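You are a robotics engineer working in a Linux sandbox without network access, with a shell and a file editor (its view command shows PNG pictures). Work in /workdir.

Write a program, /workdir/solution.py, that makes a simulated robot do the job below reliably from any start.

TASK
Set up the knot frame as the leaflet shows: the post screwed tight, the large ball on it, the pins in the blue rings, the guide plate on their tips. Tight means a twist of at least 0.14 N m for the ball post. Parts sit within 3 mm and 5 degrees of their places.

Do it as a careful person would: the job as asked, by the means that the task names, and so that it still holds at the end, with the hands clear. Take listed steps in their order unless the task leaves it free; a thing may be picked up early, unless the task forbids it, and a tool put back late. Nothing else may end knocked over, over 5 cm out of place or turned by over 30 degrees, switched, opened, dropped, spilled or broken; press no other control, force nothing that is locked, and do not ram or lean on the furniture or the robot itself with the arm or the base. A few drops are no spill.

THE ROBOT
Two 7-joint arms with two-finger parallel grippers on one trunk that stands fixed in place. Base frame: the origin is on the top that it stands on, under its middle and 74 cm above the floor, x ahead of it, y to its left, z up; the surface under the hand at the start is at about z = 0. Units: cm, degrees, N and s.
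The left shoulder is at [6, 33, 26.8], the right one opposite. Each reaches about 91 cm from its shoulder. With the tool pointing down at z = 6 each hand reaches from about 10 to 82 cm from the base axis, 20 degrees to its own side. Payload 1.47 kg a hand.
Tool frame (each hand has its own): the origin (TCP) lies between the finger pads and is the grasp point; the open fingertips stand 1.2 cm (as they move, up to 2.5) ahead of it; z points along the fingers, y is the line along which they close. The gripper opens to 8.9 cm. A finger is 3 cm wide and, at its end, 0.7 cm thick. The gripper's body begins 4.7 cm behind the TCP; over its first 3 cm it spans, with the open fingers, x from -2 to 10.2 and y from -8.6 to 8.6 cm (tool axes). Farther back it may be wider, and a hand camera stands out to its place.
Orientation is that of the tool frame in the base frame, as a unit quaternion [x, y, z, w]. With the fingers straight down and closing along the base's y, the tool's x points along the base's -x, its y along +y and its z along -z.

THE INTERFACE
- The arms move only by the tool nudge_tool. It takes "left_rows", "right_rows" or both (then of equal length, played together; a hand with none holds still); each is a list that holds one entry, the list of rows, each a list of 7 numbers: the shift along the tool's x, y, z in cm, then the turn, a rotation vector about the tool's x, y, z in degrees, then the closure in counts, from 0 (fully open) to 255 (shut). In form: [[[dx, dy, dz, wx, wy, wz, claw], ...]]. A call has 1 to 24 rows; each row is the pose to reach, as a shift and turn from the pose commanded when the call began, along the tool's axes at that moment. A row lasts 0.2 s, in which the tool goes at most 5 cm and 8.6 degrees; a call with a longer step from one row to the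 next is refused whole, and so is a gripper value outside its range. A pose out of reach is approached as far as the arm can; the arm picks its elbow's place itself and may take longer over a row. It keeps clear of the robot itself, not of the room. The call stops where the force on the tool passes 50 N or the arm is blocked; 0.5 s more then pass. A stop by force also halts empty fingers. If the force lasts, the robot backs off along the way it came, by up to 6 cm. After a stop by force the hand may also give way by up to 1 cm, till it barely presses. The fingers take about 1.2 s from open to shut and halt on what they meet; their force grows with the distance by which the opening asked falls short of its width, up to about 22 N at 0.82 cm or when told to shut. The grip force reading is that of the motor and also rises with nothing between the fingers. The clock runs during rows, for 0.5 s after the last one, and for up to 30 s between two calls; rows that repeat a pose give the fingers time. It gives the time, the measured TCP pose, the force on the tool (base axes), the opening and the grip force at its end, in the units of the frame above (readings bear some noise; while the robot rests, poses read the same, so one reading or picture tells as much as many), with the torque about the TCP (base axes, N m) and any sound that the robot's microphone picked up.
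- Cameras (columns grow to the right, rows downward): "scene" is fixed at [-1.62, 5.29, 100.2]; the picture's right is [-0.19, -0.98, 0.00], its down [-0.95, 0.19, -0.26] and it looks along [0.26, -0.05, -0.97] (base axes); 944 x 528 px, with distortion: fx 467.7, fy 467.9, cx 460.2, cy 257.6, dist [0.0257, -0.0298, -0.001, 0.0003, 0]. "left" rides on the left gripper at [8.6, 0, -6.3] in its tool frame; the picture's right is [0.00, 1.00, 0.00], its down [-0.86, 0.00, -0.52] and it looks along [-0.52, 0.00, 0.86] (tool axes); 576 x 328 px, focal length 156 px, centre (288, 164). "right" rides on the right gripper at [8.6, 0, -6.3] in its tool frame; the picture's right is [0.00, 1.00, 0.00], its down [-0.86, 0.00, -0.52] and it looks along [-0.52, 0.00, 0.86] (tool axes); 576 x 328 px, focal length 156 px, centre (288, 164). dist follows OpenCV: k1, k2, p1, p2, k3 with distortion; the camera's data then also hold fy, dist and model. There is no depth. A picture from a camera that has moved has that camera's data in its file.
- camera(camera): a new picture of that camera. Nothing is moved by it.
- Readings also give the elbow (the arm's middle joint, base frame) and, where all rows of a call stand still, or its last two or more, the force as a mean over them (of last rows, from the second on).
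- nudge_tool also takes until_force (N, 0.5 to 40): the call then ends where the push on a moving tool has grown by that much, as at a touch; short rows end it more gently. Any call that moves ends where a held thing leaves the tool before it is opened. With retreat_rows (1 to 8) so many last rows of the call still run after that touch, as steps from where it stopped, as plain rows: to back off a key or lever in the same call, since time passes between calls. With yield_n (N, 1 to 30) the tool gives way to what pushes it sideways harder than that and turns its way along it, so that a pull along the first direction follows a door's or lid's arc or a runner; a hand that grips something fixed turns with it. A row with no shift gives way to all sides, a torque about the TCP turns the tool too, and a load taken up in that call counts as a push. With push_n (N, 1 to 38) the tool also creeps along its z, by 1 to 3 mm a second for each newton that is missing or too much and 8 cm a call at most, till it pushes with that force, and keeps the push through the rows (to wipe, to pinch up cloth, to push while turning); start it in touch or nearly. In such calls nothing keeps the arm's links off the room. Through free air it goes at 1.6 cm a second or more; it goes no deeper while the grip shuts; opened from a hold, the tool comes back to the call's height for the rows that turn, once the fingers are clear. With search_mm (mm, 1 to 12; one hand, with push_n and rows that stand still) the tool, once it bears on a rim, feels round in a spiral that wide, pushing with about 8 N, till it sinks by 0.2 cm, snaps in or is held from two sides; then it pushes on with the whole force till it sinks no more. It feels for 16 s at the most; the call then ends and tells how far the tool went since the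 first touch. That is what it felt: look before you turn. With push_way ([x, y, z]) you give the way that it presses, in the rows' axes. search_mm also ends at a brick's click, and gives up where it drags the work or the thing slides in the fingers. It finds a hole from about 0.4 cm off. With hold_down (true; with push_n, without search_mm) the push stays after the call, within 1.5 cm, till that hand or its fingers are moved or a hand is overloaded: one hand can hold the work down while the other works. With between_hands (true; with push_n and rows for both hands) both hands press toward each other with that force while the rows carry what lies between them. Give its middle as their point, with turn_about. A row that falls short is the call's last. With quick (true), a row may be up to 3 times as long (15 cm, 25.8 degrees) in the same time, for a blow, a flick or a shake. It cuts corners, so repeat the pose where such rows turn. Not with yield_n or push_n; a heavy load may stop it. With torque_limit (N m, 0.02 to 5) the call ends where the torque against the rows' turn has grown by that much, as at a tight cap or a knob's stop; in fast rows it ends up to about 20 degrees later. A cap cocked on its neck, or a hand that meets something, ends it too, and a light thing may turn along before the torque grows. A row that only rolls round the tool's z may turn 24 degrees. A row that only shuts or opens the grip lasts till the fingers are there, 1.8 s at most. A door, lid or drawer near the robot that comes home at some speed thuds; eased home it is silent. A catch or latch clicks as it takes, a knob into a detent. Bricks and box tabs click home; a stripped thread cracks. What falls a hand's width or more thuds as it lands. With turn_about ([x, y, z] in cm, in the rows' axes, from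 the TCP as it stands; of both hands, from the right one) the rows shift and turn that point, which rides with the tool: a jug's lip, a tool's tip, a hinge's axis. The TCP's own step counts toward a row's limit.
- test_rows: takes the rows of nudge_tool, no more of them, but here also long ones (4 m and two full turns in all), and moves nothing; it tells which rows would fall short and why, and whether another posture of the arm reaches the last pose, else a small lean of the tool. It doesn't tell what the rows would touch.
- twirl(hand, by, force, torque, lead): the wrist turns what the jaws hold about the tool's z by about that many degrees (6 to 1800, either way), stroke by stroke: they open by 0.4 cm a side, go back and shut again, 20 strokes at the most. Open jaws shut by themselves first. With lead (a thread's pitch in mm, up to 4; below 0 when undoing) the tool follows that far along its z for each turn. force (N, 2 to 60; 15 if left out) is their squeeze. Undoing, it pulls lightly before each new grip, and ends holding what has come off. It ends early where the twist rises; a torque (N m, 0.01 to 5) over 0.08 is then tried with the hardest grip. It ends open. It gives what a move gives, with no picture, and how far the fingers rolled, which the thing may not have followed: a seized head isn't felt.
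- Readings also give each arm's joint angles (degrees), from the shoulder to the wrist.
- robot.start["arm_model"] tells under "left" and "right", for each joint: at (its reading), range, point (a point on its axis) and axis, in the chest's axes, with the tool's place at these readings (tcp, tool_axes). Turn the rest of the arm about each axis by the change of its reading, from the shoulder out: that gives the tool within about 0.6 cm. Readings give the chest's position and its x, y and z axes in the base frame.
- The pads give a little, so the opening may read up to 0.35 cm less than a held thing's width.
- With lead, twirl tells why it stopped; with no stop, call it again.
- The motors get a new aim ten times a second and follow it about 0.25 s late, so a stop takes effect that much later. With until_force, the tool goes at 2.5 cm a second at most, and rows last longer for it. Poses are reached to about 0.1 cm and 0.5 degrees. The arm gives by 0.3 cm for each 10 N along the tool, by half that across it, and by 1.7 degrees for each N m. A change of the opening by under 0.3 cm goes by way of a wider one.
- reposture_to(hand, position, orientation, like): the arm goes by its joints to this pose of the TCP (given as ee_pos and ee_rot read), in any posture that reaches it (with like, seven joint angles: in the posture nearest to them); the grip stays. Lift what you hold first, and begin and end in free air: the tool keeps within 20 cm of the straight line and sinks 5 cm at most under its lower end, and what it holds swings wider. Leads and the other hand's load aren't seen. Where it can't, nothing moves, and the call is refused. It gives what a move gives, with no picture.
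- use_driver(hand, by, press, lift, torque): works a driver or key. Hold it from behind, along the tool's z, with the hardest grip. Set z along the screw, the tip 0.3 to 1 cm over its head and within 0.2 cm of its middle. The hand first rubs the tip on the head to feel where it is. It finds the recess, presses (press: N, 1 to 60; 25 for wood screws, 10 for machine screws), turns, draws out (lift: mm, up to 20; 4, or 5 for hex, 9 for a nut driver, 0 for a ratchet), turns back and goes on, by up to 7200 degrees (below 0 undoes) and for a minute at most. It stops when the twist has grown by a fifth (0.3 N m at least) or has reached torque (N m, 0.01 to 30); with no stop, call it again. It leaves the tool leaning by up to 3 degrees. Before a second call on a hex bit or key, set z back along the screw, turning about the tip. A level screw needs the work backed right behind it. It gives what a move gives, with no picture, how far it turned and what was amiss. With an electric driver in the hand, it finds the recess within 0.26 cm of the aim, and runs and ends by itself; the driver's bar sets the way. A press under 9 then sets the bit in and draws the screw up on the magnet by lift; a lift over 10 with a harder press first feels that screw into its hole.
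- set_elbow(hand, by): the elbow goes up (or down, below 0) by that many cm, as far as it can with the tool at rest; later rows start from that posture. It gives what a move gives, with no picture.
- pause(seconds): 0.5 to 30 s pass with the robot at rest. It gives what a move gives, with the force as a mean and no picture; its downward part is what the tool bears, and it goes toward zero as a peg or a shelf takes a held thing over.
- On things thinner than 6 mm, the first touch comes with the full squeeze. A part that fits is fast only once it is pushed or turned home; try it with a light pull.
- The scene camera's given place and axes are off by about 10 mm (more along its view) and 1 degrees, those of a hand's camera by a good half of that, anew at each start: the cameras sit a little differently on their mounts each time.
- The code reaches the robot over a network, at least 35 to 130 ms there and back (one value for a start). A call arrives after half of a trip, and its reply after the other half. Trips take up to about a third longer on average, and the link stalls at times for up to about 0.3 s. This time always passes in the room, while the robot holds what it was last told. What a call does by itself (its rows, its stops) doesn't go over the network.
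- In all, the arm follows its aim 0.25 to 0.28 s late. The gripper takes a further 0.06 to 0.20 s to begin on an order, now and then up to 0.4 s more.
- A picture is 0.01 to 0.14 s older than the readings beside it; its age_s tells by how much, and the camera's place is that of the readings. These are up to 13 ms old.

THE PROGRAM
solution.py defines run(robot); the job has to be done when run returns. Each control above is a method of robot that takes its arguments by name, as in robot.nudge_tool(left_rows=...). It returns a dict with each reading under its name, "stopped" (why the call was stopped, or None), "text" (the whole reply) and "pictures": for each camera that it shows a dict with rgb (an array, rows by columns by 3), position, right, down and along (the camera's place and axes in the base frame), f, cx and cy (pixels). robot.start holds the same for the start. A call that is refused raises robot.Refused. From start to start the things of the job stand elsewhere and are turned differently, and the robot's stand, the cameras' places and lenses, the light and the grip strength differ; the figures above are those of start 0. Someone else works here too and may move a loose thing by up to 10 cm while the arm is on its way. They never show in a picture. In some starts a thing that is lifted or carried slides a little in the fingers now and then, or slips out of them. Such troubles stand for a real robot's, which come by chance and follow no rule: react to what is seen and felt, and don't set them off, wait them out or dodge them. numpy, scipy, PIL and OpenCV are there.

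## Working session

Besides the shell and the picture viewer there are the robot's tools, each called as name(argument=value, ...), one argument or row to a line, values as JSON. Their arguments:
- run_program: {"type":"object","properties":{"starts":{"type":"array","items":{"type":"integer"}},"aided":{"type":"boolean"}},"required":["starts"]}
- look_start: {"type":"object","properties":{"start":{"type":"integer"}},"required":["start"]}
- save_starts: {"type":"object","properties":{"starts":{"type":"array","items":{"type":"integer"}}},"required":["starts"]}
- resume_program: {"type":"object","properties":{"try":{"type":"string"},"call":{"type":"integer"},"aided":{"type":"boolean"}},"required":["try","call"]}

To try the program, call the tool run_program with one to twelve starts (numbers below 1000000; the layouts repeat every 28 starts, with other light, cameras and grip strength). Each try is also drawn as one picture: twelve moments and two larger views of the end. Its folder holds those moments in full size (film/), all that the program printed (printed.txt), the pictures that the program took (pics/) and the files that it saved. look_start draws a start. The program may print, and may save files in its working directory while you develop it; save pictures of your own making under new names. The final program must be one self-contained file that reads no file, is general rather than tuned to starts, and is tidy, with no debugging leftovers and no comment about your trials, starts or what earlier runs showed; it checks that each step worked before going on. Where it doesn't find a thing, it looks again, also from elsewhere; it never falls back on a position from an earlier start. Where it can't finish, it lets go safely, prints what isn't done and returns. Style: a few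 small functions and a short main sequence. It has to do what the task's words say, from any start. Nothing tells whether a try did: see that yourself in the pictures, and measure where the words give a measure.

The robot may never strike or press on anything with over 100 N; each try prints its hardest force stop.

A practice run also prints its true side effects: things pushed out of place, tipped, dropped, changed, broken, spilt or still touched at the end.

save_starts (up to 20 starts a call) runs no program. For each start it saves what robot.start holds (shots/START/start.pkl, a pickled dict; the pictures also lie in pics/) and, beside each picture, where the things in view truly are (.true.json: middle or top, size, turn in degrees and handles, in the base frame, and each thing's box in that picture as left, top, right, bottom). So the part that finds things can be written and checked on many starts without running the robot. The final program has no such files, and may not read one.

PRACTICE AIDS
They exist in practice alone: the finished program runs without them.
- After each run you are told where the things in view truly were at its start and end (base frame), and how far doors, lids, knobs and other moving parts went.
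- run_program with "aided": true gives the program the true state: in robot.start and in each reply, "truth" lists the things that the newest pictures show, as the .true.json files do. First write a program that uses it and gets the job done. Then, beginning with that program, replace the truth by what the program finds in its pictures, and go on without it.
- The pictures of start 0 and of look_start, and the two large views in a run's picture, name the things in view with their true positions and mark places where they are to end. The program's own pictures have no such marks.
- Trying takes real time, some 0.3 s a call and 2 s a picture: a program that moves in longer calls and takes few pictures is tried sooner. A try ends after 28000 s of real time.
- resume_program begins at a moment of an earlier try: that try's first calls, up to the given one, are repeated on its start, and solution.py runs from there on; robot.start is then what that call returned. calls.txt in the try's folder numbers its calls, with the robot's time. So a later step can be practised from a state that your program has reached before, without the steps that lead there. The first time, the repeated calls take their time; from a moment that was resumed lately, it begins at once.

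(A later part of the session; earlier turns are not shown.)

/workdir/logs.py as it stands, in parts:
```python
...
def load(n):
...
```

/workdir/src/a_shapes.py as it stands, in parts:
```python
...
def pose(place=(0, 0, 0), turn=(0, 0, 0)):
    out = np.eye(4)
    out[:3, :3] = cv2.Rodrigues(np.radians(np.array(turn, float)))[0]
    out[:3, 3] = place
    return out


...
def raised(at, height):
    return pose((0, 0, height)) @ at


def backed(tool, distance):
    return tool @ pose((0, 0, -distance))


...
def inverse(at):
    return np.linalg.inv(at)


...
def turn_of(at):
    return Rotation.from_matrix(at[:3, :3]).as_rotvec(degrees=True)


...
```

```bash
cd /workdir && cat src/e_bench.py; cat src/z_debug.py
```

```text
# ---------------------------------------------------------------- the bench

class Bench:
    """The hands, and what they have seen of the table."""

    def __init__(self, robot):
        self.hands = [Hand(robot, 'left'), Hand(robot, 'right')]
        self.fixtures = self.base, self.rack, self.leaflet = Thing(BASE), Thing(RACK), Thing(LEAFLET)
        self.block, self.post, self.ball, self.plate = Thing(BLOCK), Thing(POST), Thing(BALL), Thing(PLATE)
        self.pins = [Thing(PIN) for _ in SLOTS]
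        self.parts = [self.block, self.post, self.ball, self.plate, *self.pins]
        self.clutter = robot_body()
        self.tried = []                 # the hands' poses in the attempts so far
        self.album = []                 # earlier views, each set with the poses that the parts had then
        self.tight = False

    def known(self, *without):
        return [thing for thing in (*self.fixtures, *self.parts) if not thing.lost and thing not in without]

    def obstacles(self, *without):
        return np.vstack([self.clutter, *(thing.skin for thing in self.known(*without))])

    def keep(self, views):
        self.album = [*self.album[:2], (views, {part: part.at for part in self.parts})]

    def seats(self, kind):
        """Where the leaflet shows parts of this kind."""
        if kind is PIN:
            return self.holes()[:4]
        on = self.block if kind is PLATE and not self.block.lost else self.base
        return [standing(kind, on.at, z={BLOCK: BASE_TOP, POST: BLOCK_TOP, BALL: 6.7, PLATE: 11.2}[kind])]

    def holes(self):
        return [standing(PIN, self.block.at, *ring, BASE_TOP) for ring in RINGS]

    def slots(self):
        return [standing(PIN, self.rack.at, x, 0, PIN_FLOOR) for x in SLOTS]

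    def vacant(self, places):
        return [at for at in places if all(pin.lost or apart(pin.at, at) > 1 for pin in self.pins)]

    def seated(self, part):
        if part.lost or (part is not self.block and not self.seated(self.block)):
            return False
        return (part is self.ball or tilt(part.at[:3, 2]) < 5) and any(apart(part.at, at) < 0.3 for at in self.seats(part.kind))


READY, DOORWAY, REST = (30, 22, 34, 150), (40, 38, 35, 170), (27, 69, 35, 200)     # the left hand's way aside: place and yaw


def stand_by(bench, hand):
    """Brings the hand high over the table, and its arm back into the plain posture, which leaning moves wind up."""
    with suppress(Trouble):
        travel(bench, hand, hand.mirrored(*READY))
    if hand.tool[2, 3] < 28:
        raise Trouble(f'the {hand.name} hand does not get clear')
    hand.unwind(hand.mirrored(*READY))


def park(bench, hand):
    if not hand.parked:
        stand_by(bench, hand)
        hand.move(hand.mirrored(*DOORWAY), hand.mirrored(*REST))
        hand.parked = True


def take_turn(bench, hand):
    """Makes this hand the one that works; the other waits far to its side."""
    park(bench, bench.hands[hand is bench.hands[0]])
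    if hand.parked:
        hand.move(hand.mirrored(*DOORWAY), hand.mirrored(*READY))
    elif not hand.held and (abs(hand.joints[2]) > 60 or abs(hand.joints[4]) > 30 or hand.joints[5] < 25):
        stand_by(bench, hand)


def hand_for(bench, place):
    """Brings in the hand that works best at this place."""
    hand = min(bench.hands, key=lambda h: awkwardness(h, tool_at(place, heading(h.shoulder - place))) + h.parked)
    take_turn(bench, hand)
    return hand


def travel(bench, hand, goal):
    way = route(hand, goal, bench.obstacles(hand.held))
    if not way:
        raise Trouble('there is no free way for the hand')
    hand.move(*way)


# ---------------------------------------------------------------- looking

SEEN, FOUND = 0.2, 0.5                  # the match that confirms a thing's place, and the match that finds it
OVERVIEW = [(34, 20, 32, 20), (26, 26, 32, 160), (20, 9, 30, 215)]
LEANS = {BALL: (0,), POST: (0, 45, 90), BLOCK: (0, 30, 60, 90), PLATE: (0, 25, 50, 75)}


def orbit(bench, hand, place):
    """Views from three sides, with the tool at this place or as near to it as there is room."""
    views, obstacles = [], bench.obstacles()
    inward = unit((26, 0, 0) - place * (1, 1, 0))
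    for roll in sorted((70, 180, 290), reverse=bool(hand.roll(hand.tool) > 180)):
        for shift, rise in ((0, 0), (0, 4), (4, 4), (8, 8), (14, 12)):
            spot = place + shift * inward + rise * Z
            goal = tool_at(spot, heading(spot - hand.shoulder) + roll) @ pose((2, 0, 0))
            if awkwardness(hand, goal) < 4 and clearance(goal, OPEN, obstacles) > 1.8 and hand.reaches(way := route(hand, goal, obstacles)):
                hand.move(*way)
                hand.open_to(OPEN)
                views.append(hand.look())
                break
    if not views:
        raise Trouble('there is no room to look')
    return views


def retake(bench, thing, earlier, then):
    """Takes earlier views again, and marks in them what has changed and where the thing was."""
    hand, views = earlier[0].hand, []
    take_turn(bench, hand)
    for old in earlier:
        travel(bench, hand, old.tool)
        hand.open_to(OPEN)
        views.append(hand.look())
        views[-1].compare(old, [Thing(thing.kind, then[thing])])
    return views


def plausible(skin, taken):
    """Whether a part there would be borne by something, without being one of the other things."""
    distances = taken.query(skin)[0]
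    return min(distances.min(), skin[:, 2].min()) < 1.5 and np.median(distances) > 0.3


def locate(bench, thing, views, leans=None):
    """Takes the best fit in these views as the thing's pose, if it is good enough."""
    kind, known, taken = thing.kind, bench.known(thing), cKDTree(bench.obstacles(thing))
    if kind is PIN:
        starts = pin_guesses(views, known) if 'change' in views[0].tones else []
    else:
        starts = guesses(kind, leans or LEANS[kind], views, 14, bench.known(thing, bench.base, bench.block)) + bench.seats(kind)
    fits = [resting(kind, at, views, known) for at in starts + [thing.at] * (thing.at is not None)]
    fits = [(score, at) for score, at in fits if plausible(apply(at, kind.skin[::3]), taken)]
    if kind is PIN:
        fits += [(match(PIN, at, views, known) + 0.03, at) for at in bench.vacant(bench.slots() + bench.holes())]
        fits += [(match(PIN, at, views, known), at) for slot in bench.vacant(bench.slots()) for at in wobbles(slot)]
        fits = [(score, at) for score, at in fits if shows_pin(at, views, known)]
    score, at = max(fits, key=lambda fit: fit[0], default=(0, None))
    if score > FOUND:
        thing.at, thing.lost = right_way_up(kind, at, views, known, 0), False
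    return score > FOUND


def confirm(bench, thing, views, slack=FLAT):
    """Trims the thing's pose or marks it as lost, unless it is hidden; tells whether it lies about as was thought."""
    thought, others = thing.at, bench.known(thing)
    if len(evidence(thing.kind, thought, views, others)) < 4:
        return True
    if thing.kind is PIN and stands(thing):
        thing.lost = not shows_pin(thought, views, others) if len(views) > 1 else match(PIN, thought, views, others) < SEEN
        return not thing.lost
    score, at = fitted(thing.kind, thought, slack, views, others)
    thing.lost = score < SEEN or apart(at, thought) > 1.6
    if not thing.lost:
        thing.at = at if thing.kind is PIN else right_way_up(thing.kind, at, views, others, 0.1)
    return not thing.lost and thing.at[:3, 2] @ thought[:3, 2] > 0


def lookouts(bench, thing):
    """Sets of views in which to seek a thing: round where it was last, then over the whole table."""
    places = [at[:3, 3] * (1, 1, 0) for at in [thing.at] if at is not None]
    if thing.kind is PIN:
        yield from (retake(bench, thing, *earlier) for earlier in bench.album[::-1])
    for place in places + list(grid((25, 12, 38), (0, 22, -22), [0])):
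        yield orbit(bench, hand_for(bench, place), place + 22 * Z)


def search(bench, thing):
    """Finds a lost thing, and then looks at it from near by."""
    for views in lookouts(bench, thing):
        if locate(bench, thing, views):
            place = np.r_[thing.at[:2, 3], thing.skin[:, 2].max() + 6]
            views, thing.lost = orbit(bench, hand_for(bench, place), place), True
            if locate(bench, thing, views):
                return
    raise Trouble(f'the {thing.kind.name} is nowhere to be seen')


def find_fixtures(bench, views):
    for fixture in bench.base, bench.rack:
        fits = [fitted(fixture.kind, on_table(fixture.kind, at), FLAT, views) for at in guesses(fixture.kind, (0,), views, 4)]
        fixture.at, fixture.lost = max(fits, key=lambda fit: fit[0])[1], False
    bench.leaflet.at, bench.leaflet.lost = find_leaflet(views)[1], False
    for pin, slot in zip(bench.pins, bench.slots()):
        pin.at, pin.lost = slot, False


def survey(bench):
    """Finds everything on the table, and how each camera sits on its hand."""
    for hand in sorted(bench.hands, key=lambda h: h.side * h.tool[1, 3]):
        if not hand.parked:
            hand.move(raised(hand.tool, max(0, 33 - hand.tool[2, 3])), hand.mirrored(40, 36, 35, 40))
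    views = []
    for hand in bench.hands:
        take_turn(bench, hand)
        hand.mount = np.zeros(6)
        for stop in OVERVIEW:
            hand.move(hand.mirrored(*stop))
            views.append(hand.look())
        if hand is bench.hands[0]:
            find_fixtures(bench, views)
        views += orbit(bench, hand, raised(bench.base.at, 11)[:3, 3])
        adjust({bench.base: FLAT}, views, bench.known(), [(8, False), (6, False)] + COARSE, {view.hand for view in views})
    find_fixtures(bench, views)
    loose = [part for part in bench.parts[:4] if locate(bench, part, views, leans=(0,))]
    adjust({thing: FLAT for thing in (bench.base, bench.rack, *loose)}, views, bench.known(), COARSE + FINE + FINE, bench.hands)
    for fixture in bench.base, bench.rack:
        if match(fixture.kind, fixture.at, views, bench.known(fixture)) < 2 * SEEN:
            bench.hands.reverse()
            raise Trouble(f'the {fixture.kind.name} is nowhere to be seen')
    for pin, slot in zip(bench.pins, bench.slots()):
        pin.at = slot
    for part in bench.parts:
        if part.lost:
            search(bench, part)
    bench.clutter = np.vstack([robot_body(), find_clutter(views, bench.known())])
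    for hand in bench.hands:
        bench.keep([view for view in views if view.hand is hand][:len(OVERVIEW)])


def take_stock(bench):
    """Looks at what is built so far, and for whatever has gone astray."""
    if not bench.album:
        return survey(bench)
    built = [part for part in bench.known(*bench.fixtures) if length((part.at - bench.base.at)[:2, 3]) < 3.5]
    if built:
        place = np.r_[bench.base.at[:2, 3], max(part.skin[:, 2].max() for part in built) + 5]
        views = orbit(bench, hand_for(bench, place), place)
        fast = [bench.block] * (len(built) > 1) + [bench.post] * bench.tight
        fast += [bench.ball, *bench.pins] * (bench.plate in built)
        for part in built:
            if not (part in fast and bench.seated(part)):
                confirm(bench, part, views, FREE / 3)
        if all(not pin.lost and stands(pin) for pin in bench.pins):
            bench.keep(views)
    for part in bench.parts:
        if part.lost:
            search(bench, part)


# ---- development only
import pickle, sys, time, traceback
NAMES={BLOCK:'pin block',POST:'ball post',BALL:'large core ball',PLATE:'guide plate',PIN:'frame pin'}
class D: truth=[]; seen=[]; bench=None; log=None; T0=time.time(); n=0; hook=None; base=None
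def say(*a):
    t=max(h.reply['t'] for h in D.bench.hands); print(f'[{t:.0f} v{D.n}]',*a)
def r2(v): return ' '.join(f'{x:.2f}' for x in v)
def true_of(thing):
    if thing.kind in(BASE,RACK):
        if D.base is None: return None
        return dict(centre=D.base+((-12.03,6.95,.6) if thing.kind is BASE else (-8.5,-9.1,1.1)),yaw=0 if thing.kind is BASE else -28,tilt=0)
    c=[t for t in D.seen if t['name']==NAMES.get(thing.kind)]
    return min(c,key=lambda t:length(t['centre']-thing.at[:3,3])) if c and thing.at is not None else None
def err(thing):
    t=true_of(thing)
    if t is None: return ''
    s='err '+r2(thing.at[:3,3]-t['centre'])
    if thing.kind.form=='box' and t['tilt']<5: s+=f" yaw {(heading(thing.at[:3,0])-t['yaw']+45)%90-45:.1f}"
    if thing.kind is not BALL and (t['tilt']>1 or tilt(thing.at[:3,2])>1): s+=f" tilt {tilt(thing.at[:3,2]):.1f}/{t['tilt']}"
    if thing.kind.form=='rod' and t['tilt']>10: s+=f" head {heading(thing.at[:3,2]):.0f}/{t['yaw']}"
    return s
def _wrap():
    G=globals()
    def wrap(owner,name):
        def deco(f):
            old=G[name] if owner is None else getattr(owner,name)
            new=lambda *a,**k:f(old,*a,**k)
            G.__setitem__(name,new) if owner is None else setattr(owner,name,new)
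        return deco
    @wrap(Bench,'__init__')
    def _(old,s,robot): old(s,robot); D.bench=s; D.log=open('log.pkls','wb')
    @wrap(Hand,'look')
    def _(old,s):
        r=s.robot.camera(camera=s.name); pic=r['pictures'][s.name]; v=View(s,pic)
        D.truth=r.get('truth',[]); names={t['name'] for t in D.truth}
        D.seen=[t for t in D.seen if t['name'] not in names or (t['name']=='frame pin' and D.n-t['n']<3)]+[dict(t,n=D.n) for t in D.truth]
        for t in D.truth:
            if t['name']=='small core ball' and D.base is None: D.base=np.array(t['centre'])*(1,1,0)
        p={k:x for k,x in pic.items() if k!='rgb'}; p['png']=cv2.imencode('.png',pic['rgb'])[1]; b=D.bench
        pickle.dump(dict(tag=' '.join(f.name for f in traceback.extract_stack()[-7:-2] if f.name[0] not in '_<'),hand=s.name,pic=p,truth=D.truth,tool=s.tool,gap=s.gap,t=s.reply['t'],joints=s.joints,holder=s.holder,mount=s.mount,
            belief=[(t.kind.name,t.at,t.lost) for t in(*b.fixtures,*b.parts)],clutter=b.clutter.astype(np.float16) if b.album and not hasattr(D,"cl") and not setattr(D,"cl",1) else None),D.log); D.log.flush(); D.n+=1
        return v
    @wrap(Hand,'play')
    def _(old,s,poses,**o):
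        try: r=old(s,poses,**o)
        except Trouble: say('    lost at',r2(s.tool[:3,3]),'aim',r2(poses[-1][:3,3]),'gap',s.gap,str(s.reply['stopped'])[14:100]); raise
        if r: say('    stop',r2(s.tool[:3,3]),'aim',r2(poses[-1][:3,3]),'F',s.reply[s.name+'_ft_force'],'gap',s.gap,'' if 'as was asked' in str(s.reply['stopped']) else (s.reply['stopped'] or 'SHORT '+s.name+' J '+str(s.reply[s.name+'_joint angles']))[:140])
        return r
    @wrap(Hand,'reaches')
    def _(old,s,stops):
        r=old(s,stops)
        if not r and stops: y,l=yaw_and_lean(stops[-1]); say('    unreachable',s.name,len(stops),r2(stops[-1][:3,3]),round(y),l.round())
        return r
    @wrap(Hand,'unwind')
    def _(old,s,g):
        J=np.round(s.joints); t=s.tool; old(s,g)
        if abs(J[2])>40 or abs(J[4])>30 or not close(t,g,1,5): say('  UNWIND',s.name,J,np.round(s.joints),close(t,g,1,5))
    @wrap(Hand,'twirl')
    def _(old,s):
        r=old(s); say('  twirl',r,str(s.reply['stopped'])[:200]); return r
    @wrap(None,'approach')
    def _(old,b,h,t,g,gap):
        y,l=yaw_and_lean(g); say(f"PICK {t.kind.name} at {r2(t.at[:3,3])} {h.name} yaw {y:.0f} lean {l[0]:.0f},{l[1]:.0f} open {gap:.1f} room {clearance(g,gap,b.obstacles(t)):.1f} real {time.time()-D.T0:.0f}")
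        old(b,h,t,g,gap)
    @wrap(None,'ease_in')
    def _(old,h,goal,depth):
        y,l=yaw_and_lean(goal@inverse(h.grip)); say(f"  ease to {r2(goal[:3,3])} yaw {y:.0f} lean {l[0]:.0f},{l[1]:.0f}"); r=old(h,goal,depth); say('  ends' if r else '  NOT IN',r2((h.held.at-goal)[:3,3])); return r
    @wrap(None,'fitted')
    def _(old,*a,**k):
        r=old(*a,**k); D.score=r[0]; return r
    @wrap(None,'confirm')
    def _(old,b,t,views,*a):
        at=t.at; r=old(b,t,views,*a)
        if t.kind is PIN and at[2,2]>.999: D.score=match(PIN,at,views,b.known(t))+.15
        if not(r and D.score>(.4 if t.kind is PIN else .65) and apart(at,t.at)<.15) or len(views)>1 and t.kind in(BLOCK,PLATE): say(f'  confirm{len(views)} {t.kind.name} {D.score:.2f} {"moved %.2f"%apart(at,t.at) if r else "LOST"}',err(t))
        return r
    @wrap(None,'look_at_grip')
    def _(old,b,h):
        at=h.held.at; old(b,h); tr=true_of(h.held)
        if D.score<.5 or apart(at,h.held.at)>.15 or (tr and length(h.held.at[:3,3]-tr['centre'])>.15): say(f'  grip {D.score:.2f} change',r2((h.held.at-at)[:3,3]),err(h.held))
    @wrap(None,'resting')
    def _(old,*a):
        r=old(*a); D.fits.append(round(float(r[0]),2)); return r
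    @wrap(None,'locate')
    def _(old,b,t,views,*a,**k):
        D.fits=[]; t0=time.time(); r=old(b,t,views,*a,**k); (r and 'leans' in k) or say(f'  locate {t.kind.name}',r,D.fits,r2(t.at[:3,3]) if r else '',f'tilt {tilt(t.at[:3,2]):.0f}' if r else '',err(t),f'{time.time()-t0:.1f}s'); return r
    @wrap(None,'right_way_up')
    def _(old,kind,at,views,others,doubt):
        r=old(kind,at,views,others,doubt)
        if kind in(BLOCK,POST):
            s=[np.nansum([topness(kind,a,v,others) for v in views]) for a in(r,r@pose(turn=(0,180,0)))]
            if (doubt and r is not at) or (s[0]-s[1]<.03 and r[2,2]<.9): say('    signs',r2(s),'FLIP'*bool(doubt and r is not at))
        return r
    @wrap(None,'hold_out')
    def _(old,b,g,t,grips):
        r=old(b,g,t,grips); J=lambda h:[round(j) for j in h.reply[h.name+'_joint angles']]
        say('  held out',g.name,np.r_[yaw_and_lean(g.tool)].round(),'end' if grips is BY_THE_END else 'middle',np.r_[yaw_and_lean(r)].round(),'J7',J(g)[6],J(t)[6]); return r
    @wrap(None,'take_over')
    def _(old,g,t,goal):
        old(g,t,goal); gap=t.gap; t.look(); say('  taken',gap,r2(t.grip[:3,3]),r2(t.grip[:3,2]),err(t.held))
    @wrap(Hand,'open_to')
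    def _(old,s,g):
        old(s,g)
        if g==0 and any(f.name=='take_by_the_end' for f in traceback.extract_stack()) and not any(f.name=='grasp' for f in traceback.extract_stack()): say('    pinch',s.gap,r2(s.tool[:3,3]))
    @wrap(None,'shove')
    def _(old,b,t):
        say('SHOVE',t.kind.name,r2(t.at[:3,3])); r=old(b,t); say('  shoved',r); return r
    @wrap(None,'survey')
    def _(old,b):
        old(b); say('SURVEY',*[r2(h.mount)+' |' for h in b.hands])
        print('   ',*[t.kind.name[-5:]+err(t)[3:].replace(' 0.00','').replace('0.','.')+';' for t in b.known(b.leaflet) if t.kind is not PIN])
    @wrap(None,'run')
    def _(old,robot):
        np.set_printoptions(suppress=True); out=sys.stdout; sys.stdout=open('dbg.txt','w',buffering=1)
        try: G.get('scenario',old)(robot)
        except Exception: traceback.print_exc(file=sys.stdout); raise
        finally: print('real',round(time.time()-D.T0)); sys.stdout=out
_wrap()
```

```bash
cd /workdir && grep -n "" runs/028_start5/dbg.txt | awk -F'[][]' '$2>=405 && $2<=445' | cut -c1-260 | head -60
```

```text
30:[406 v63]   locate ball post True [0.86, 0.86, 0.86, -0.13, 0.86] 45.21 -19.15 1.10 tilt 90 err 0.01 0.05 0.00 tilt 90.0/90 head -52/-142.0 0.4s
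31:[406 v63] PICK ball post at 45.21 -19.15 1.10 right yaw 128 lean -0,-30 open 4.8 room 1.7 real 382
32:[413 v64]     signs -0.02 0.00 
33:[417 v65]     signs -0.03 0.00 
34:[420 v66]     signs 0.03 0.00 
35:[424 v67]   grip 0.84 change 0.00 -0.01 0.02 err -0.12 0.09 -0.02 tilt 90.4/90 head -52/-143.0
36:[430 v68]   ease to 28.31 -5.99 5.80 yaw 120 lean -0,60
37:[437 v68]   ends -0.03 0.03 -0.15
38:[441 v68]     lost at 24.00 1.26 10.15 aim 30.00 -22.00 34.00 gap 3.35 
40:[444 v68]     lost at 23.99 1.26 10.15 aim 21.83 5.02 12.64 gap 4.54 
42:[444 v68]     lost at 23.99 1.26 10.15 aim 30.00 -22.00 34.00 gap 4.54 
```

```bash
cd /workdir && ls runs/028_start5/ runs/028_start5/film; sed -n 30,45p runs/028_start5/dbg.txt | cut -c1-300; grep -n "" runs/028_start5/calls.txt | tail -50 | cut -c1-250
```

```text
runs/028_start5/:
calls.txt
dbg.txt
film
film.png
log.pkls
pics
printed.txt
solution.py

runs/028_start5/film:
00_0s.png
01_22s.png
02_42s.png
03_68s.png
04_99s.png
05_126s.png
06_153s.png
07_198s.png
08_248s.png
09_313s.png
10_368s.png
11_458s.png
[406 v63]   locate ball post True [0.86, 0.86, 0.86, -0.13, 0.86] 45.21 -19.15 1.10 tilt 90 err 0.01 0.05 0.00 tilt 90.0/90 head -52/-142.0 0.4s
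[406 v63] PICK ball post at 45.21 -19.15 1.10 right yaw 128 lean -0,-30 open 4.8 room 1.7 real 382
[413 v64]     signs -0.02 0.00 
[417 v65]     signs -0.03 0.00 
[420 v66]     signs 0.03 0.00 
[424 v67]   grip 0.84 change 0.00 -0.01 0.02 err -0.12 0.09 -0.02 tilt 90.4/90 head -52/-143.0
[430 v68]   ease to 28.31 -5.99 5.80 yaw 120 lean -0,60
[437 v68]   ends -0.03 0.03 -0.15
[441 v68]     lost at 24.00 1.26 10.15 aim 30.00 -22.00 34.00 gap 3.35 
Trouble: the right hand does not get clear
[444 v68]     lost at 23.99 1.26 10.15 aim 21.83 5.02 12.64 gap 4.54 
Trouble: the right hand does not get where it should
[444 v68]     lost at 23.99 1.26 10.15 aim 30.00 -22.00 34.00 gap 4.54 
Trouble: the right hand does not get clear
[447 v68]     lost at 23.99 1.26 10.14 aim 21.82 5.02 12.63 gap 5.72 
Trouble: the right hand does not get where it should
223:223 384.2 s reposture_to
224:224 388.4 s nudge_tool
225:225 392.6 s nudge_tool
226:226 392.6 s test_rows
227:227 396.6 s nudge_tool
228:228 396.6 s camera
229:229 396.7 s test_rows
230:230 400.9 s nudge_tool
231:231 400.9 s camera
232:232 401.0 s test_rows
233:233 405.8 s nudge_tool
234:234 405.8 s camera
235:235 406.5 s test_rows
236:236 406.6 s test_rows
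237:237 410.3 s nudge_tool
238:238 412.1 s nudge_tool
239:239 413.4 s nudge_tool
240:240 413.5 s camera
241:241 416.9 s nudge_tool
242:242 416.9 s camera
243:243 419.9 s nudge_tool
244:244 420.0 s camera
245:245 421.8 s nudge_tool
246:246 423.8 s nudge_tool
247:247 423.8 s camera
248:248 428.9 s nudge_tool
249:249 428.9 s camera
250:250 430.3 s nudge_tool
251:251 435.6 s nudge_tool
252:252 437.2 s nudge_tool
253:253 438.8 s nudge_tool
254:254 440.3 s nudge_tool
255:255 441.3 s nudge_tool
256:256 442.9 s nudge_tool
257:257 443.6 s nudge_tool
258:258 444.4 s nudge_tool
259:259 446.0 s nudge_tool
260:260 446.7 s nudge_tool
261:261 447.5 s nudge_tool
262:262 449.1 s nudge_tool
263:263 449.8 s nudge_tool
264:264 450.6 s nudge_tool
265:265 452.2 s nudge_tool
266:266 452.9 s nudge_tool
267:267 453.7 s nudge_tool
268:268 455.3 s nudge_tool
269:269 456.0 s nudge_tool
270:270 456.8 s nudge_tool
271:271 457.6 s nudge_tool
272:272 458.4 s nudge_tool
```

View /workdir/runs/028_start5/film/11_458s.png

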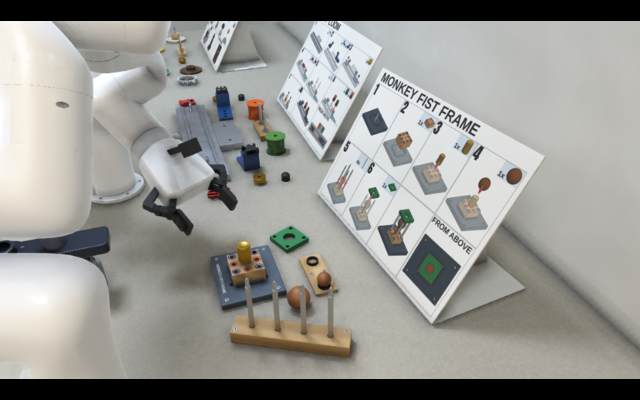

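```bash
cd /workdir && python3 -c "
import pickle,numpy as np
np.set_printoptions(suppress=True,precision=1)
f=open('runs/028_start5/log.pkls','rb')
L=[]
while True:
    try: L.append(pickle.load(f))
    except EOFError: break
for r in L[-8:]: print(r['t'],r['hand'],r['tool'][:3,3],np.round(r['joints']),r['tag'])
"; cat logs.py | head -30
```

```text
396.6 right [ 43.8 -17.6  12.2] [  42.   -2.  -20.  139.   -1.   44. -107.] attempt next_step take_stock search orbit
400.9 right [ 47.1 -18.5  12.2] [ 38.   2. -18. 133.   1.  44.  -1.] attempt next_step take_stock search orbit
405.8 right [ 45.3 -21.1   8.2] [ 33.   3. -16. 140.   1.  37. 106.] attempt next_step take_stock search orbit
413.4 right [ 48.8 -23.8  11.8] [ 21.  17. -22. 117.  31.  71.  35.] put pick approach
416.9 right [ 47.1 -21.6   7.1] [ 22.  20. -19. 122.  35.  64.  32.] put pick approach
419.9 right [ 45.6 -19.7   3.2] [ 23.  22. -17. 125.  39.  57.  31.] put pick approach
423.8 right [ 45.6 -19.7   5.1] [ 24.  20. -18. 125.  37.  59.  33.] deliver deliver look_at_grip
428.9 right [27.2 -4.3 10. ] [ 65.  26.  14. 118. -40.  92. 159.] deliver deliver look_at_grip
import pickle,glob,cv2,numpy as np,os
def load(n):
    "n: run number or 'NNN_startS'"
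    d=glob.glob(f'/workdir/runs/{int(n):03d}_*' if str(n).isdigit() else f'/workdir/runs/{n}')[0]
    if os.path.exists(d+'/log.pkl'): L=pickle.load(open(d+'/log.pkl','rb'))
    else:
        L=[]; f=open(d+'/log.pkls','rb')
        while True:
            try: L.append(pickle.load(f))
            except Exception: break
    for i,e in enumerate(L):
        e['i']=i
        if 'png' in e['pic']: e['pic']['rgb']=cv2.imdecode(e['pic']['png'],1)
    return L
def bgr(e,label=None):
    im=e['pic']['rgb'][...,::-1].copy()
    cv2.putText(im,label or f"{e['i']} {e['hand']} {e['tag'][-40:]}",(3,14),0,.5,(0,255,255),1); return im
```

```bash
cd /workdir && cat build.sh && cp solution.py old/sol_028.py && cat > scen/stuck.py <<'EOF'

def scenario(robot):
    class B: pass
    b=B(); b.hands=[None]
    r=robot.start
    print(r['text'][:1500])
    tool=pose(r['right_ee_pos']); tool[:3,:3]=Rotation.from_quat(r['right_ee_rot']).as_matrix()
    def rows(ps):
        return [[[*map(float,(inverse(tool)@p)[:3,3]),*map(float,turn_of(inverse(tool)@p)),160] for p in ps]]
    for name,ps in dict(up=[raised(tool,h) for h in (1,2,4,8,12,20)],back=[backed(tool,h) for h in (1,2,4,8)],fwd=[backed(tool,-h) for h in (1,2)],
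        outx=[pose((h,0,h))@tool for h in (1,2,4,8)],right=[pose((0,-h,h))@tool for h in (1,2,4,8)],
        unlean=[tool@pose(turn=(0,-h,0)) for h in (5,10,20,40,60)],rollp=[tool@pose(turn=(0,0,h)) for h in (5,10,20,40)],rollm=[tool@pose(turn=(0,0,-h)) for h in (5,10,20,40)]).items():
        print(name, robot.test_rows(right_rows=rows(ps))['text'][:700])
    r=robot.nudge_tool(right_rows=rows([raised(tool,h) for h in (1,2,4,6)]))
    print(r['text'][:1500])
EOF
cat src/a_shapes.py > solution.py; cat scen/stuck.py >> solution.py; echo "
def run(robot): scenario(robot)" >> solution.py; head -30 src/a_shapes.py
```

```text
#!/bin/sh
# build.sh final | dev [scenario file]
cd /workdir
cat src/a_shapes.py src/c1_see.py src/c2_hand.py src/d_plan.py src/e_bench.py src/f_job.py > solution.py
[ "$1" = dev ] && cat src/z_debug.py $2 >> solution.py
python3 -c "import solution"
"""Sets up the monkey fist frame: block, ball post, large ball, four pins, guide plate.

Lengths are in cm, angles in degrees. A pose is a 4 x 4 matrix in the robot's base frame.
A part's own frame has its origin in the part's middle, with z up as the part is built in.
"""
from contextlib import suppress
from dataclasses import dataclass
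from itertools import pairwise, product

import cv2
import numpy as np
from scipy.ndimage import binary_erosion, binary_opening
from scipy.spatial import cKDTree
from scipy.spatial.transform import Rotation


class Trouble(Exception):
    """A step did not go as it should."""


# ---------------------------------------------------------------- geometry

X, Y, Z = np.eye(3)


def pose(place=(0, 0, 0), turn=(0, 0, 0)):
    out = np.eye(4)
    out[:3, :3] = cv2.Rodrigues(np.radians(np.array(turn, float)))[0]
    out[:3, 3] = place
    return out
```

resume_program(
  try="028_start5",
  call=254,
)

```text
start 5: the program ran to its end; ended at 442 s after 9 calls; force stops 0; side effects: none; picture: runs/029_start5/film.png
truly, at the start (base frame, cm): pin block middle [34.9, 12.3, 1.3], turned -59.0 degrees; large core ball middle [35.0, -15.5, 1.9], turned -29.0 degrees; frame pin middle [26.5, -19.2, 6.2], turned 90.0 degrees; frame pin middle [30.0, -21.0, 6.2], turned 90.0 degrees; frame pin middle [33.6, -22.9, 6.2], turned 90.0 degrees; frame pin middle [37.1, -24.8, 6.2], turned 90.0 degrees; guide plate middle [38.0, 1.8, 0.5], turned 109.0 degrees; ball post middle [45.8, -4.8, 1.6], turned 173.0 degrees; spindle cap middle [43.8, 24.0, 0.9], turned -90.0 degrees; knot frame leaflet middle [60.4, -4.5, 13.3], turned -84.0 degrees; thumb nut middle [37.8, 25.0, 0.8], turned -90.0 degrees; red buckle tongue middle [27.9, 22.2, 0.7], turned -10.0 degrees; short post middle [37.1, 33.7, 3.1], turned 96.0 degrees; small core ball middle [40.3, -12.9, 2.1], turned 90.0 degrees; green bobbin middle [45.3, 38.5, 2.2], turned 90.0 degrees; bobbin spindle middle [44.8, 47.4, 4.2], turned 90.0 degrees
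truly, at the end (base frame, cm): pin block middle [28.3, -6.0, 2.5], turned -90.0 degrees; large core ball middle [35.0, -15.5, 1.9], turned -29.0 degrees; frame pin middle [26.5, -19.2, 6.2], turned 90.0 degrees; frame pin middle [30.0, -21.0, 6.2], turned 90.0 degrees; frame pin middle [33.6, -22.9, 6.2], turned 90.0 degrees; frame pin middle [37.1, -24.8, 6.2], turned 90.0 degrees; guide plate middle [38.2, 1.6, 0.5], turned 113.0 degrees; ball post middle [28.3, -6.0, 5.8], turned -160.0 degrees; small core ball middle [40.3, -12.9, 2.1], turned 90.0 degrees; red buckle tongue middle [27.9, 22.2, 0.7], turned -10.0 degrees; thumb nut middle [37.8, 25.0, 0.8], turned -90.0 degrees; spindle cap middle [43.8, 24.0, 0.9], turned -90.0 degrees; long post middle [37.0, 68.5, 3.1], turned -95.0 degrees; knot frame leaflet middle [60.5, -4.5, 13.3], turned -84.0 degrees; short post middle [37.1, 33.7, 3.1], turned 96.0 degrees; orange bobbin middle [45.3, 61.5, 2.2], turned 90.0 degrees
t: 440.3
left_ee_pos: [26.93, 69.14, 34.93]
left_ee_rot: [0.985, 0.174, 0.002, -0.001]
left_ft_force: [-0.2, -0.2, -0.4]
left_mean force: [0.28, -0.21, -0.12]
left_wrist_torque: [-0.02, -0.03, -0.04]
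left_finger_gap: 8.87
left_grip_force: 0.1
left_joint angles: [-0.9, -19.9, -49.0, 109.2, -14.9, 84.1, -26.6]
left_elbow: [-0.8, 37.09, 55.42]
right_ee_pos: [25.05, -0.42, 8.92]
right_ee_rot: [0.75, -0.431, 0.434, 0.251]
right_ft_force: [0.2, -0.9, -0.4]
right_mean force: [-0.09, -0.2, 0.3]
right_wrist_torque: [0.0, -0.01, 0.02]
right_finger_gap: 3.34
right_grip_force: 0.2
right_joint angles: [68.4, 32.3, 14.2, 109.2, -38.1, 95.6, 160.8]
right_elbow: [12.41, -14.27, 48.85]
right joints allow a turn about the tool's z of: [20.0, -360.0]
chest position: [-0.0, -0.0, 26.81]
chest axes: [[1.0, 0.0, 0.0], [0.0, 1.0, 0.0], [0.0, 0.0, 1.0]]
up every row is in reach
back right hand would fall short: row 3, 4 (row 3: the arm would meet the other arm; short by 1.7 cm and 0.0 degrees; no clear posture reaches the last pose from here; it does with the tool turned by [-4.0, 6.0, -13.0] degrees about the base axes)
fwd every row is in reach
outx every row is in reach
right every row is in reach
unlean every row is in reach
rollp every row is in reach
rollm every row is in reach
t: 442.0
left_ee_pos: [26.93, 69.14, 34.93]
left_ee_rot: [0.985, 0.174, 0.002, -0.001]
left_ft_force: [0.1, 0.6, 0.6]
left_wrist_torque: [-0.01, 0.0, 0.04]
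left_finger_gap: 8.87
left_grip_force: 0.1
left_joint angles: [-0.9, -19.9, -49.0, 109.2, -14.9, 84.1, -26.6]
left_elbow: [-0.8, 37.09, 55.42]
right_ee_pos: [24.98, -0.42, 14.9]
right_ee_rot: [0.751, -0.431, 0.433, 0.251]
right_ft_force: [-0.2, 0.0, -0.3]
right_wrist_torque: [-0.01, 0.02, 0.02]
right_finger_gap: 3.34
right_grip_force: 0.1
right_joint angles: [68.4, 25.4, 14.8, 108.9, -36.8, 101.2, 156.4]
right_elbow: [10.95, -16.82, 51.23]
right joints allow a turn about the tool's z of: [20.0, -360.0]
chest position: [-0.0, -0.0, 26.81]
chest axes: [[1.0, 0.0, 0.0], [0.0, 1.0, 0.0], [0.0, 0.0, 1.0]]
```

```bash
cd /workdir && cat src/a_shapes.py | sed -n 30,283p
```

```text
    return out


def upright(place, yaw=0.0):
    return pose(place, (0, 0, yaw))


def raised(at, height):
    return pose((0, 0, height)) @ at


def backed(tool, distance):
    return tool @ pose((0, 0, -distance))


def shifted(at, change):
    """The pose after a shift and a turn about its own origin, both along the base's axes."""
    out = pose(turn=change[3:]) @ at
    out[:3, 3] = at[:3, 3] + change[:3]
    return out


def tool_at(place, yaw, pitch=0.0):
    """Fingers down, the camera looking toward yaw; a positive pitch makes it look more steeply."""
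    return upright(place, yaw) @ pose(turn=(0, 180 + pitch, 0))


def frame(y, z, place):
    out = pose(place)
    out[:3, :3] = np.c_[np.cross(y, z), y, z]
    return out


def yaw_and_lean(tool):
    plumb = pose(turn=-unit(np.cross(-Z, tool[:3, 2])) * tilt(-tool[:3, 2])) @ tool
    return heading(-plumb[:3, 0]), turn_of(inverse(plumb) @ tool)[:2]


def inverse(at):
    return np.linalg.inv(at)


def apply(at, points):
    return points @ at[:3, :3].T + at[:3, 3]


def length(vectors):
    return np.linalg.norm(vectors, axis=-1)


def unit(vectors):
    return vectors / np.maximum(length(vectors), 1e-9)[..., None]


def turn_of(at):
    return Rotation.from_matrix(at[:3, :3]).as_rotvec(degrees=True)


def heading(vector):
    return np.degrees(np.arctan2(vector[1], vector[0]))


def tilt(axis):
    return np.degrees(np.arccos(np.clip(axis[2], -1, 1)))


def apart(a, b):
    return length(a[:3, 3] - b[:3, 3])


def close(a, b, distance, angle):
    return apart(a, b) < distance and length(turn_of(inverse(a) @ b)) < angle


def span(low, high, step=0.6):
    return np.linspace(low, high, int(np.ceil((high - low) / step)) + 1)


def grid(*axes):
    return np.stack(np.meshgrid(*axes, indexing='ij'), -1).reshape(-1, len(axes))


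# ---------------------------------------------------------------- shapes as points and as edges

def circle(radius, z=0.0, count=24):
    a = np.linspace(0, 2 * np.pi, count, endpoint=False)
    return np.c_[radius * np.cos(a), radius * np.sin(a), np.full(count, z)]


def box(x, y, z):
    points = grid(span(-x, x), span(-y, y), span(-z, z))
    return points[np.isclose(abs(points), (x, y, z)).any(1)]


def tube(radius, low, high, count=24):
    return np.vstack([circle(radius, z, count) for z in span(low, high)])


def sphere(radius):
    return np.vstack([circle(radius * np.sin(a), radius * np.cos(a)) for a in span(0, np.pi, 0.2)])


def edges(points, along, first, second):
    """Samples of an edge: their place, its direction, and the normals of the two faces that meet there."""
    return np.stack(np.broadcast_arrays(points, along, first, second), 1)


def line(start, end, first, second, step=0.45):
    count = int(np.ceil(length(end - start) / step))
    return edges(start + np.outer((np.arange(count) + 0.5) / count, end - start), unit(end - start), first, second)


def box_edges(*half):
    out = []
    for axis, a, b in product(range(3), (1, -1), (1, -1)):
        along, first, second = np.roll(np.eye(3), -axis, 0) * [[1], [a], [b]]
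        middle = (first + second) * half
        out.append(line(middle - along * half, middle + along * half, first, second))
    return np.vstack(out)


def rim(radius, z, count=20):
    """Where the end face of a rod meets its side."""
    out = circle(1, count=count)
    return edges(circle(radius, z, count), np.cross(Z, out), np.sign(z) * Z, out)


def marks(radius, z, places=((0, 0),), count=12):
    """Circles on a flat face: holes, printed rings, screw heads."""
    along, normal = np.cross(Z, circle(1, count=count)), np.sign(z) * Z
    return np.vstack([edges(circle(radius, z, count) + (x, y, 0), along, normal, normal) for x, y in places])


def flanks(*profile):
    """Both sides of a rod, as seen from its x axis; the profile lists radius and z."""
    return np.vstack([line(r * side + z * Z, r2 * side + z2 * Z, X + side / 99, side / 99 - X, 0.35)
                      for (r, z), (r2, z2) in pairwise(profile) for side in (Y, -Y)])


def horizon(radius):
    """The outline of a ball, as seen from its x axis."""
    out = np.roll(circle(1, count=36), 1, 1)
    return edges(radius * out, np.cross(X, out), X + out / 99, out / 99 - X)


# ---------------------------------------------------------------- the kit

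@dataclass(eq=False)
class Kind:
    name: str
    form: str                       # box, rod or ball
    half: tuple                     # half its size along x, y and z
    tone: str
    skin: np.ndarray                # points on its surface
    edges: np.ndarray

    @property
    def width(self):
        return 2 * self.half[0]


@dataclass(eq=False)
class Thing:
    kind: Kind
    at: np.ndarray = None           # where it was seen last
    lost: bool = True

    @property
    def skin(self):
        return apply(self.at, self.kind.skin)


def boxlike(name, half, tone, *circles):
    return Kind(name, 'box', half, tone, box(*half), np.vstack([box_edges(*half), *circles]))


def both_faces(radius, z, places=((0, 0),), count=12):
    return np.vstack([marks(radius, z, places, count), marks(radius, -z, places, count)])


CORNERS = [(2, 2), (-2, 2), (-2, -2), (2, -2)]
RINGS = [*CORNERS, (2, 0), (0, 2), (-2, 0), (0, -2)]
SLOTS = (-6, -2, 2, 6)
BASE_TOP, BLOCK_TOP, STUD_TOP, PIN_FLOOR = 1.2, 3.7, 5.0, 0.4

NEST = (3.3, 3.3, 1.0)              # half the size of the ridges round the block, from the base's middle
BASE = boxlike('base', (5.5, 6.5, 0.6), 'slate', marks(0.45, 0.6, grid((4.5, -4.5), (5.5, -5.5))))
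BASE.skin = np.vstack([BASE.skin, tube(0.3, 0.6, 4.4, 6), box_edges(3.1, 3.1, 1.0)[:, 0].clip((-4, -4, 1.0))])
RACK = boxlike('pin rack', (9.0, 1.8, 1.1), 'wood')
BLOCK = boxlike('pin block', (2.8, 2.8, 1.25), 'painted wood', both_faces(0.42, 1.25, RINGS), marks(0.75, 1.25, RINGS))
PLATE = boxlike('guide plate', (2.7, 2.7, 0.5), 'green', both_faces(0.34, 0.5, CORNERS), both_faces(1.2, 0.5, count=24))
POST = Kind('ball post', 'rod', (1.1, 1.1, 1.6), 'brass', tube(1.1, -1.6, 1.6),
            np.vstack([flanks((1.1, -1.6), (1.1, 1.6)), rim(1.1, 1.6), rim(1.1, -1.6), marks(0.4, -1.6)]))
PIN = Kind('pin', 'rod', (0.4, 0.4, 5.75), 'change', tube(0.4, -5.75, 5.75, 8),
           np.vstack([flanks((0.4, -5.75), (0.4, 4.25)), flanks((0.3, 4.25), (0.3, 5.35), (0.1, 5.75)),
                      rim(0.4, -5.75), rim(0.1, 5.75, 6)]))
BALL = Kind('large ball', 'ball', (1.9, 1.9, 1.9), 'brown', sphere(1.9), horizon(1.92))
LEAFLET = Kind('leaflet', 'box', (14.85, 21, 0.05), 'paper', grid(span(-14.85, 14.85, 1), span(-21, 21, 1), [0]),
               box_edges(14.85, 21, 0.05)[::3])


def standing(kind, on, x=0.0, y=0.0, z=0.0):
    """The pose of a part whose foot is at x and y of another part, at the height z over the table."""
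    return upright(on[:3, 3] * (1, 1, 0), heading(on[:3, 0])) @ pose((x, y, z + kind.half[2]))


def wobbles(slot):
    """A pin's poses in a hole of the rack, which lets it lean to any side."""
    return [slot @ pose(-4.85 * Z, 6 * axis) @ pose(4.85 * Z) for axis in circle(1, count=16)]


def on_table(kind, at):
    return raised(at, -apply(at, kind.skin)[:, 2].min())


# ---------------------------------------------------------------- the robot's own shape

def robot_body():
    """Points on the mast and on the feet of both arms."""
    pole = tube(2.0, 11.8, 45, 12)
    pole[:, 0] -= 1 + 0.1 * (pole[:, 2] - 11.8)
    foot = np.vstack([tube(6.4, 0, 1, 48), tube(4.8, 1, 16, 36)])
    return np.vstack([tube(5.1, 0, 9, 48), box(9.9, 2.9, 1.45) + (-3.2, 0, 10.45), pole, foot + (6, 33, 0), foot + (6, -33, 0)])


def fingertips(gap):
    """How far the fingertips stand ahead of the tool's origin at this opening."""
    return np.sqrt(5.5 ** 2 - (gap / 2 - 0.95) ** 2) - 3.03


def hand_boxes(gap):
    """The hand as boxes (x from, x to, |y| from, |y| to, front z), each reaching back along the tool."""
    tip, pad = fingertips(gap), gap / 2
    return np.array([(-1.55, 1.55, pad, pad + 0.8, tip), (-1.55, 1.55, pad, pad + 1.6, tip - 1.1),
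                     (-1.5, 1.5, pad + 0.5, pad + 3.0, tip - 3.7), (-1.0, 1.0, pad + 0.5, min(pad + 5.3, 9.1), tip - 5.2),
                     (-3.1, 3.1, -9, 5.7, -4.4), (-4.3, 4.3, -9, 5.9, -9.5), (-6.1, 0, -9, 3.0, -7.5),
                     (0, 11.6, -9, 1.8, -5.8), (-6.2, 6.2, -9, 6.2, -15.5)])


def lowest(tool, boxes):
    """The height of the lowest corner of some of the hand's boxes."""
    x, x2, _, y, z = boxes.T
    return tool[2, 3] + (np.minimum(x * tool[2, 0], x2 * tool[2, 0]) - y * abs(tool[2, 1]) + z * tool[2, 2]).min()


def clearance(tool, gap, obstacles, far=3.0):
    """The least distance from the hand to the obstacles, up to far."""
    local = apply(inverse(tool), obstacles)
    local = local[(local[:, 2] < 2.5 + far) & (abs(local[:, 0] - 2.7) < 9 + far) & (abs(local[:, 1]) < 9.1 + far)]
    x, y, z = local[:, :1], abs(local[:, 1:2]), local[:, 2:]
    b = hand_boxes(gap).T
    outside = np.stack([np.maximum(b[0] - x, x - b[1]), np.maximum(b[2] - y, y - b[3]), z - b[4]])
    distance = np.sqrt((np.maximum(outside, 0) ** 2).sum(0)) + np.minimum(outside.max(0), 0)
    return distance.min(initial=far)
```

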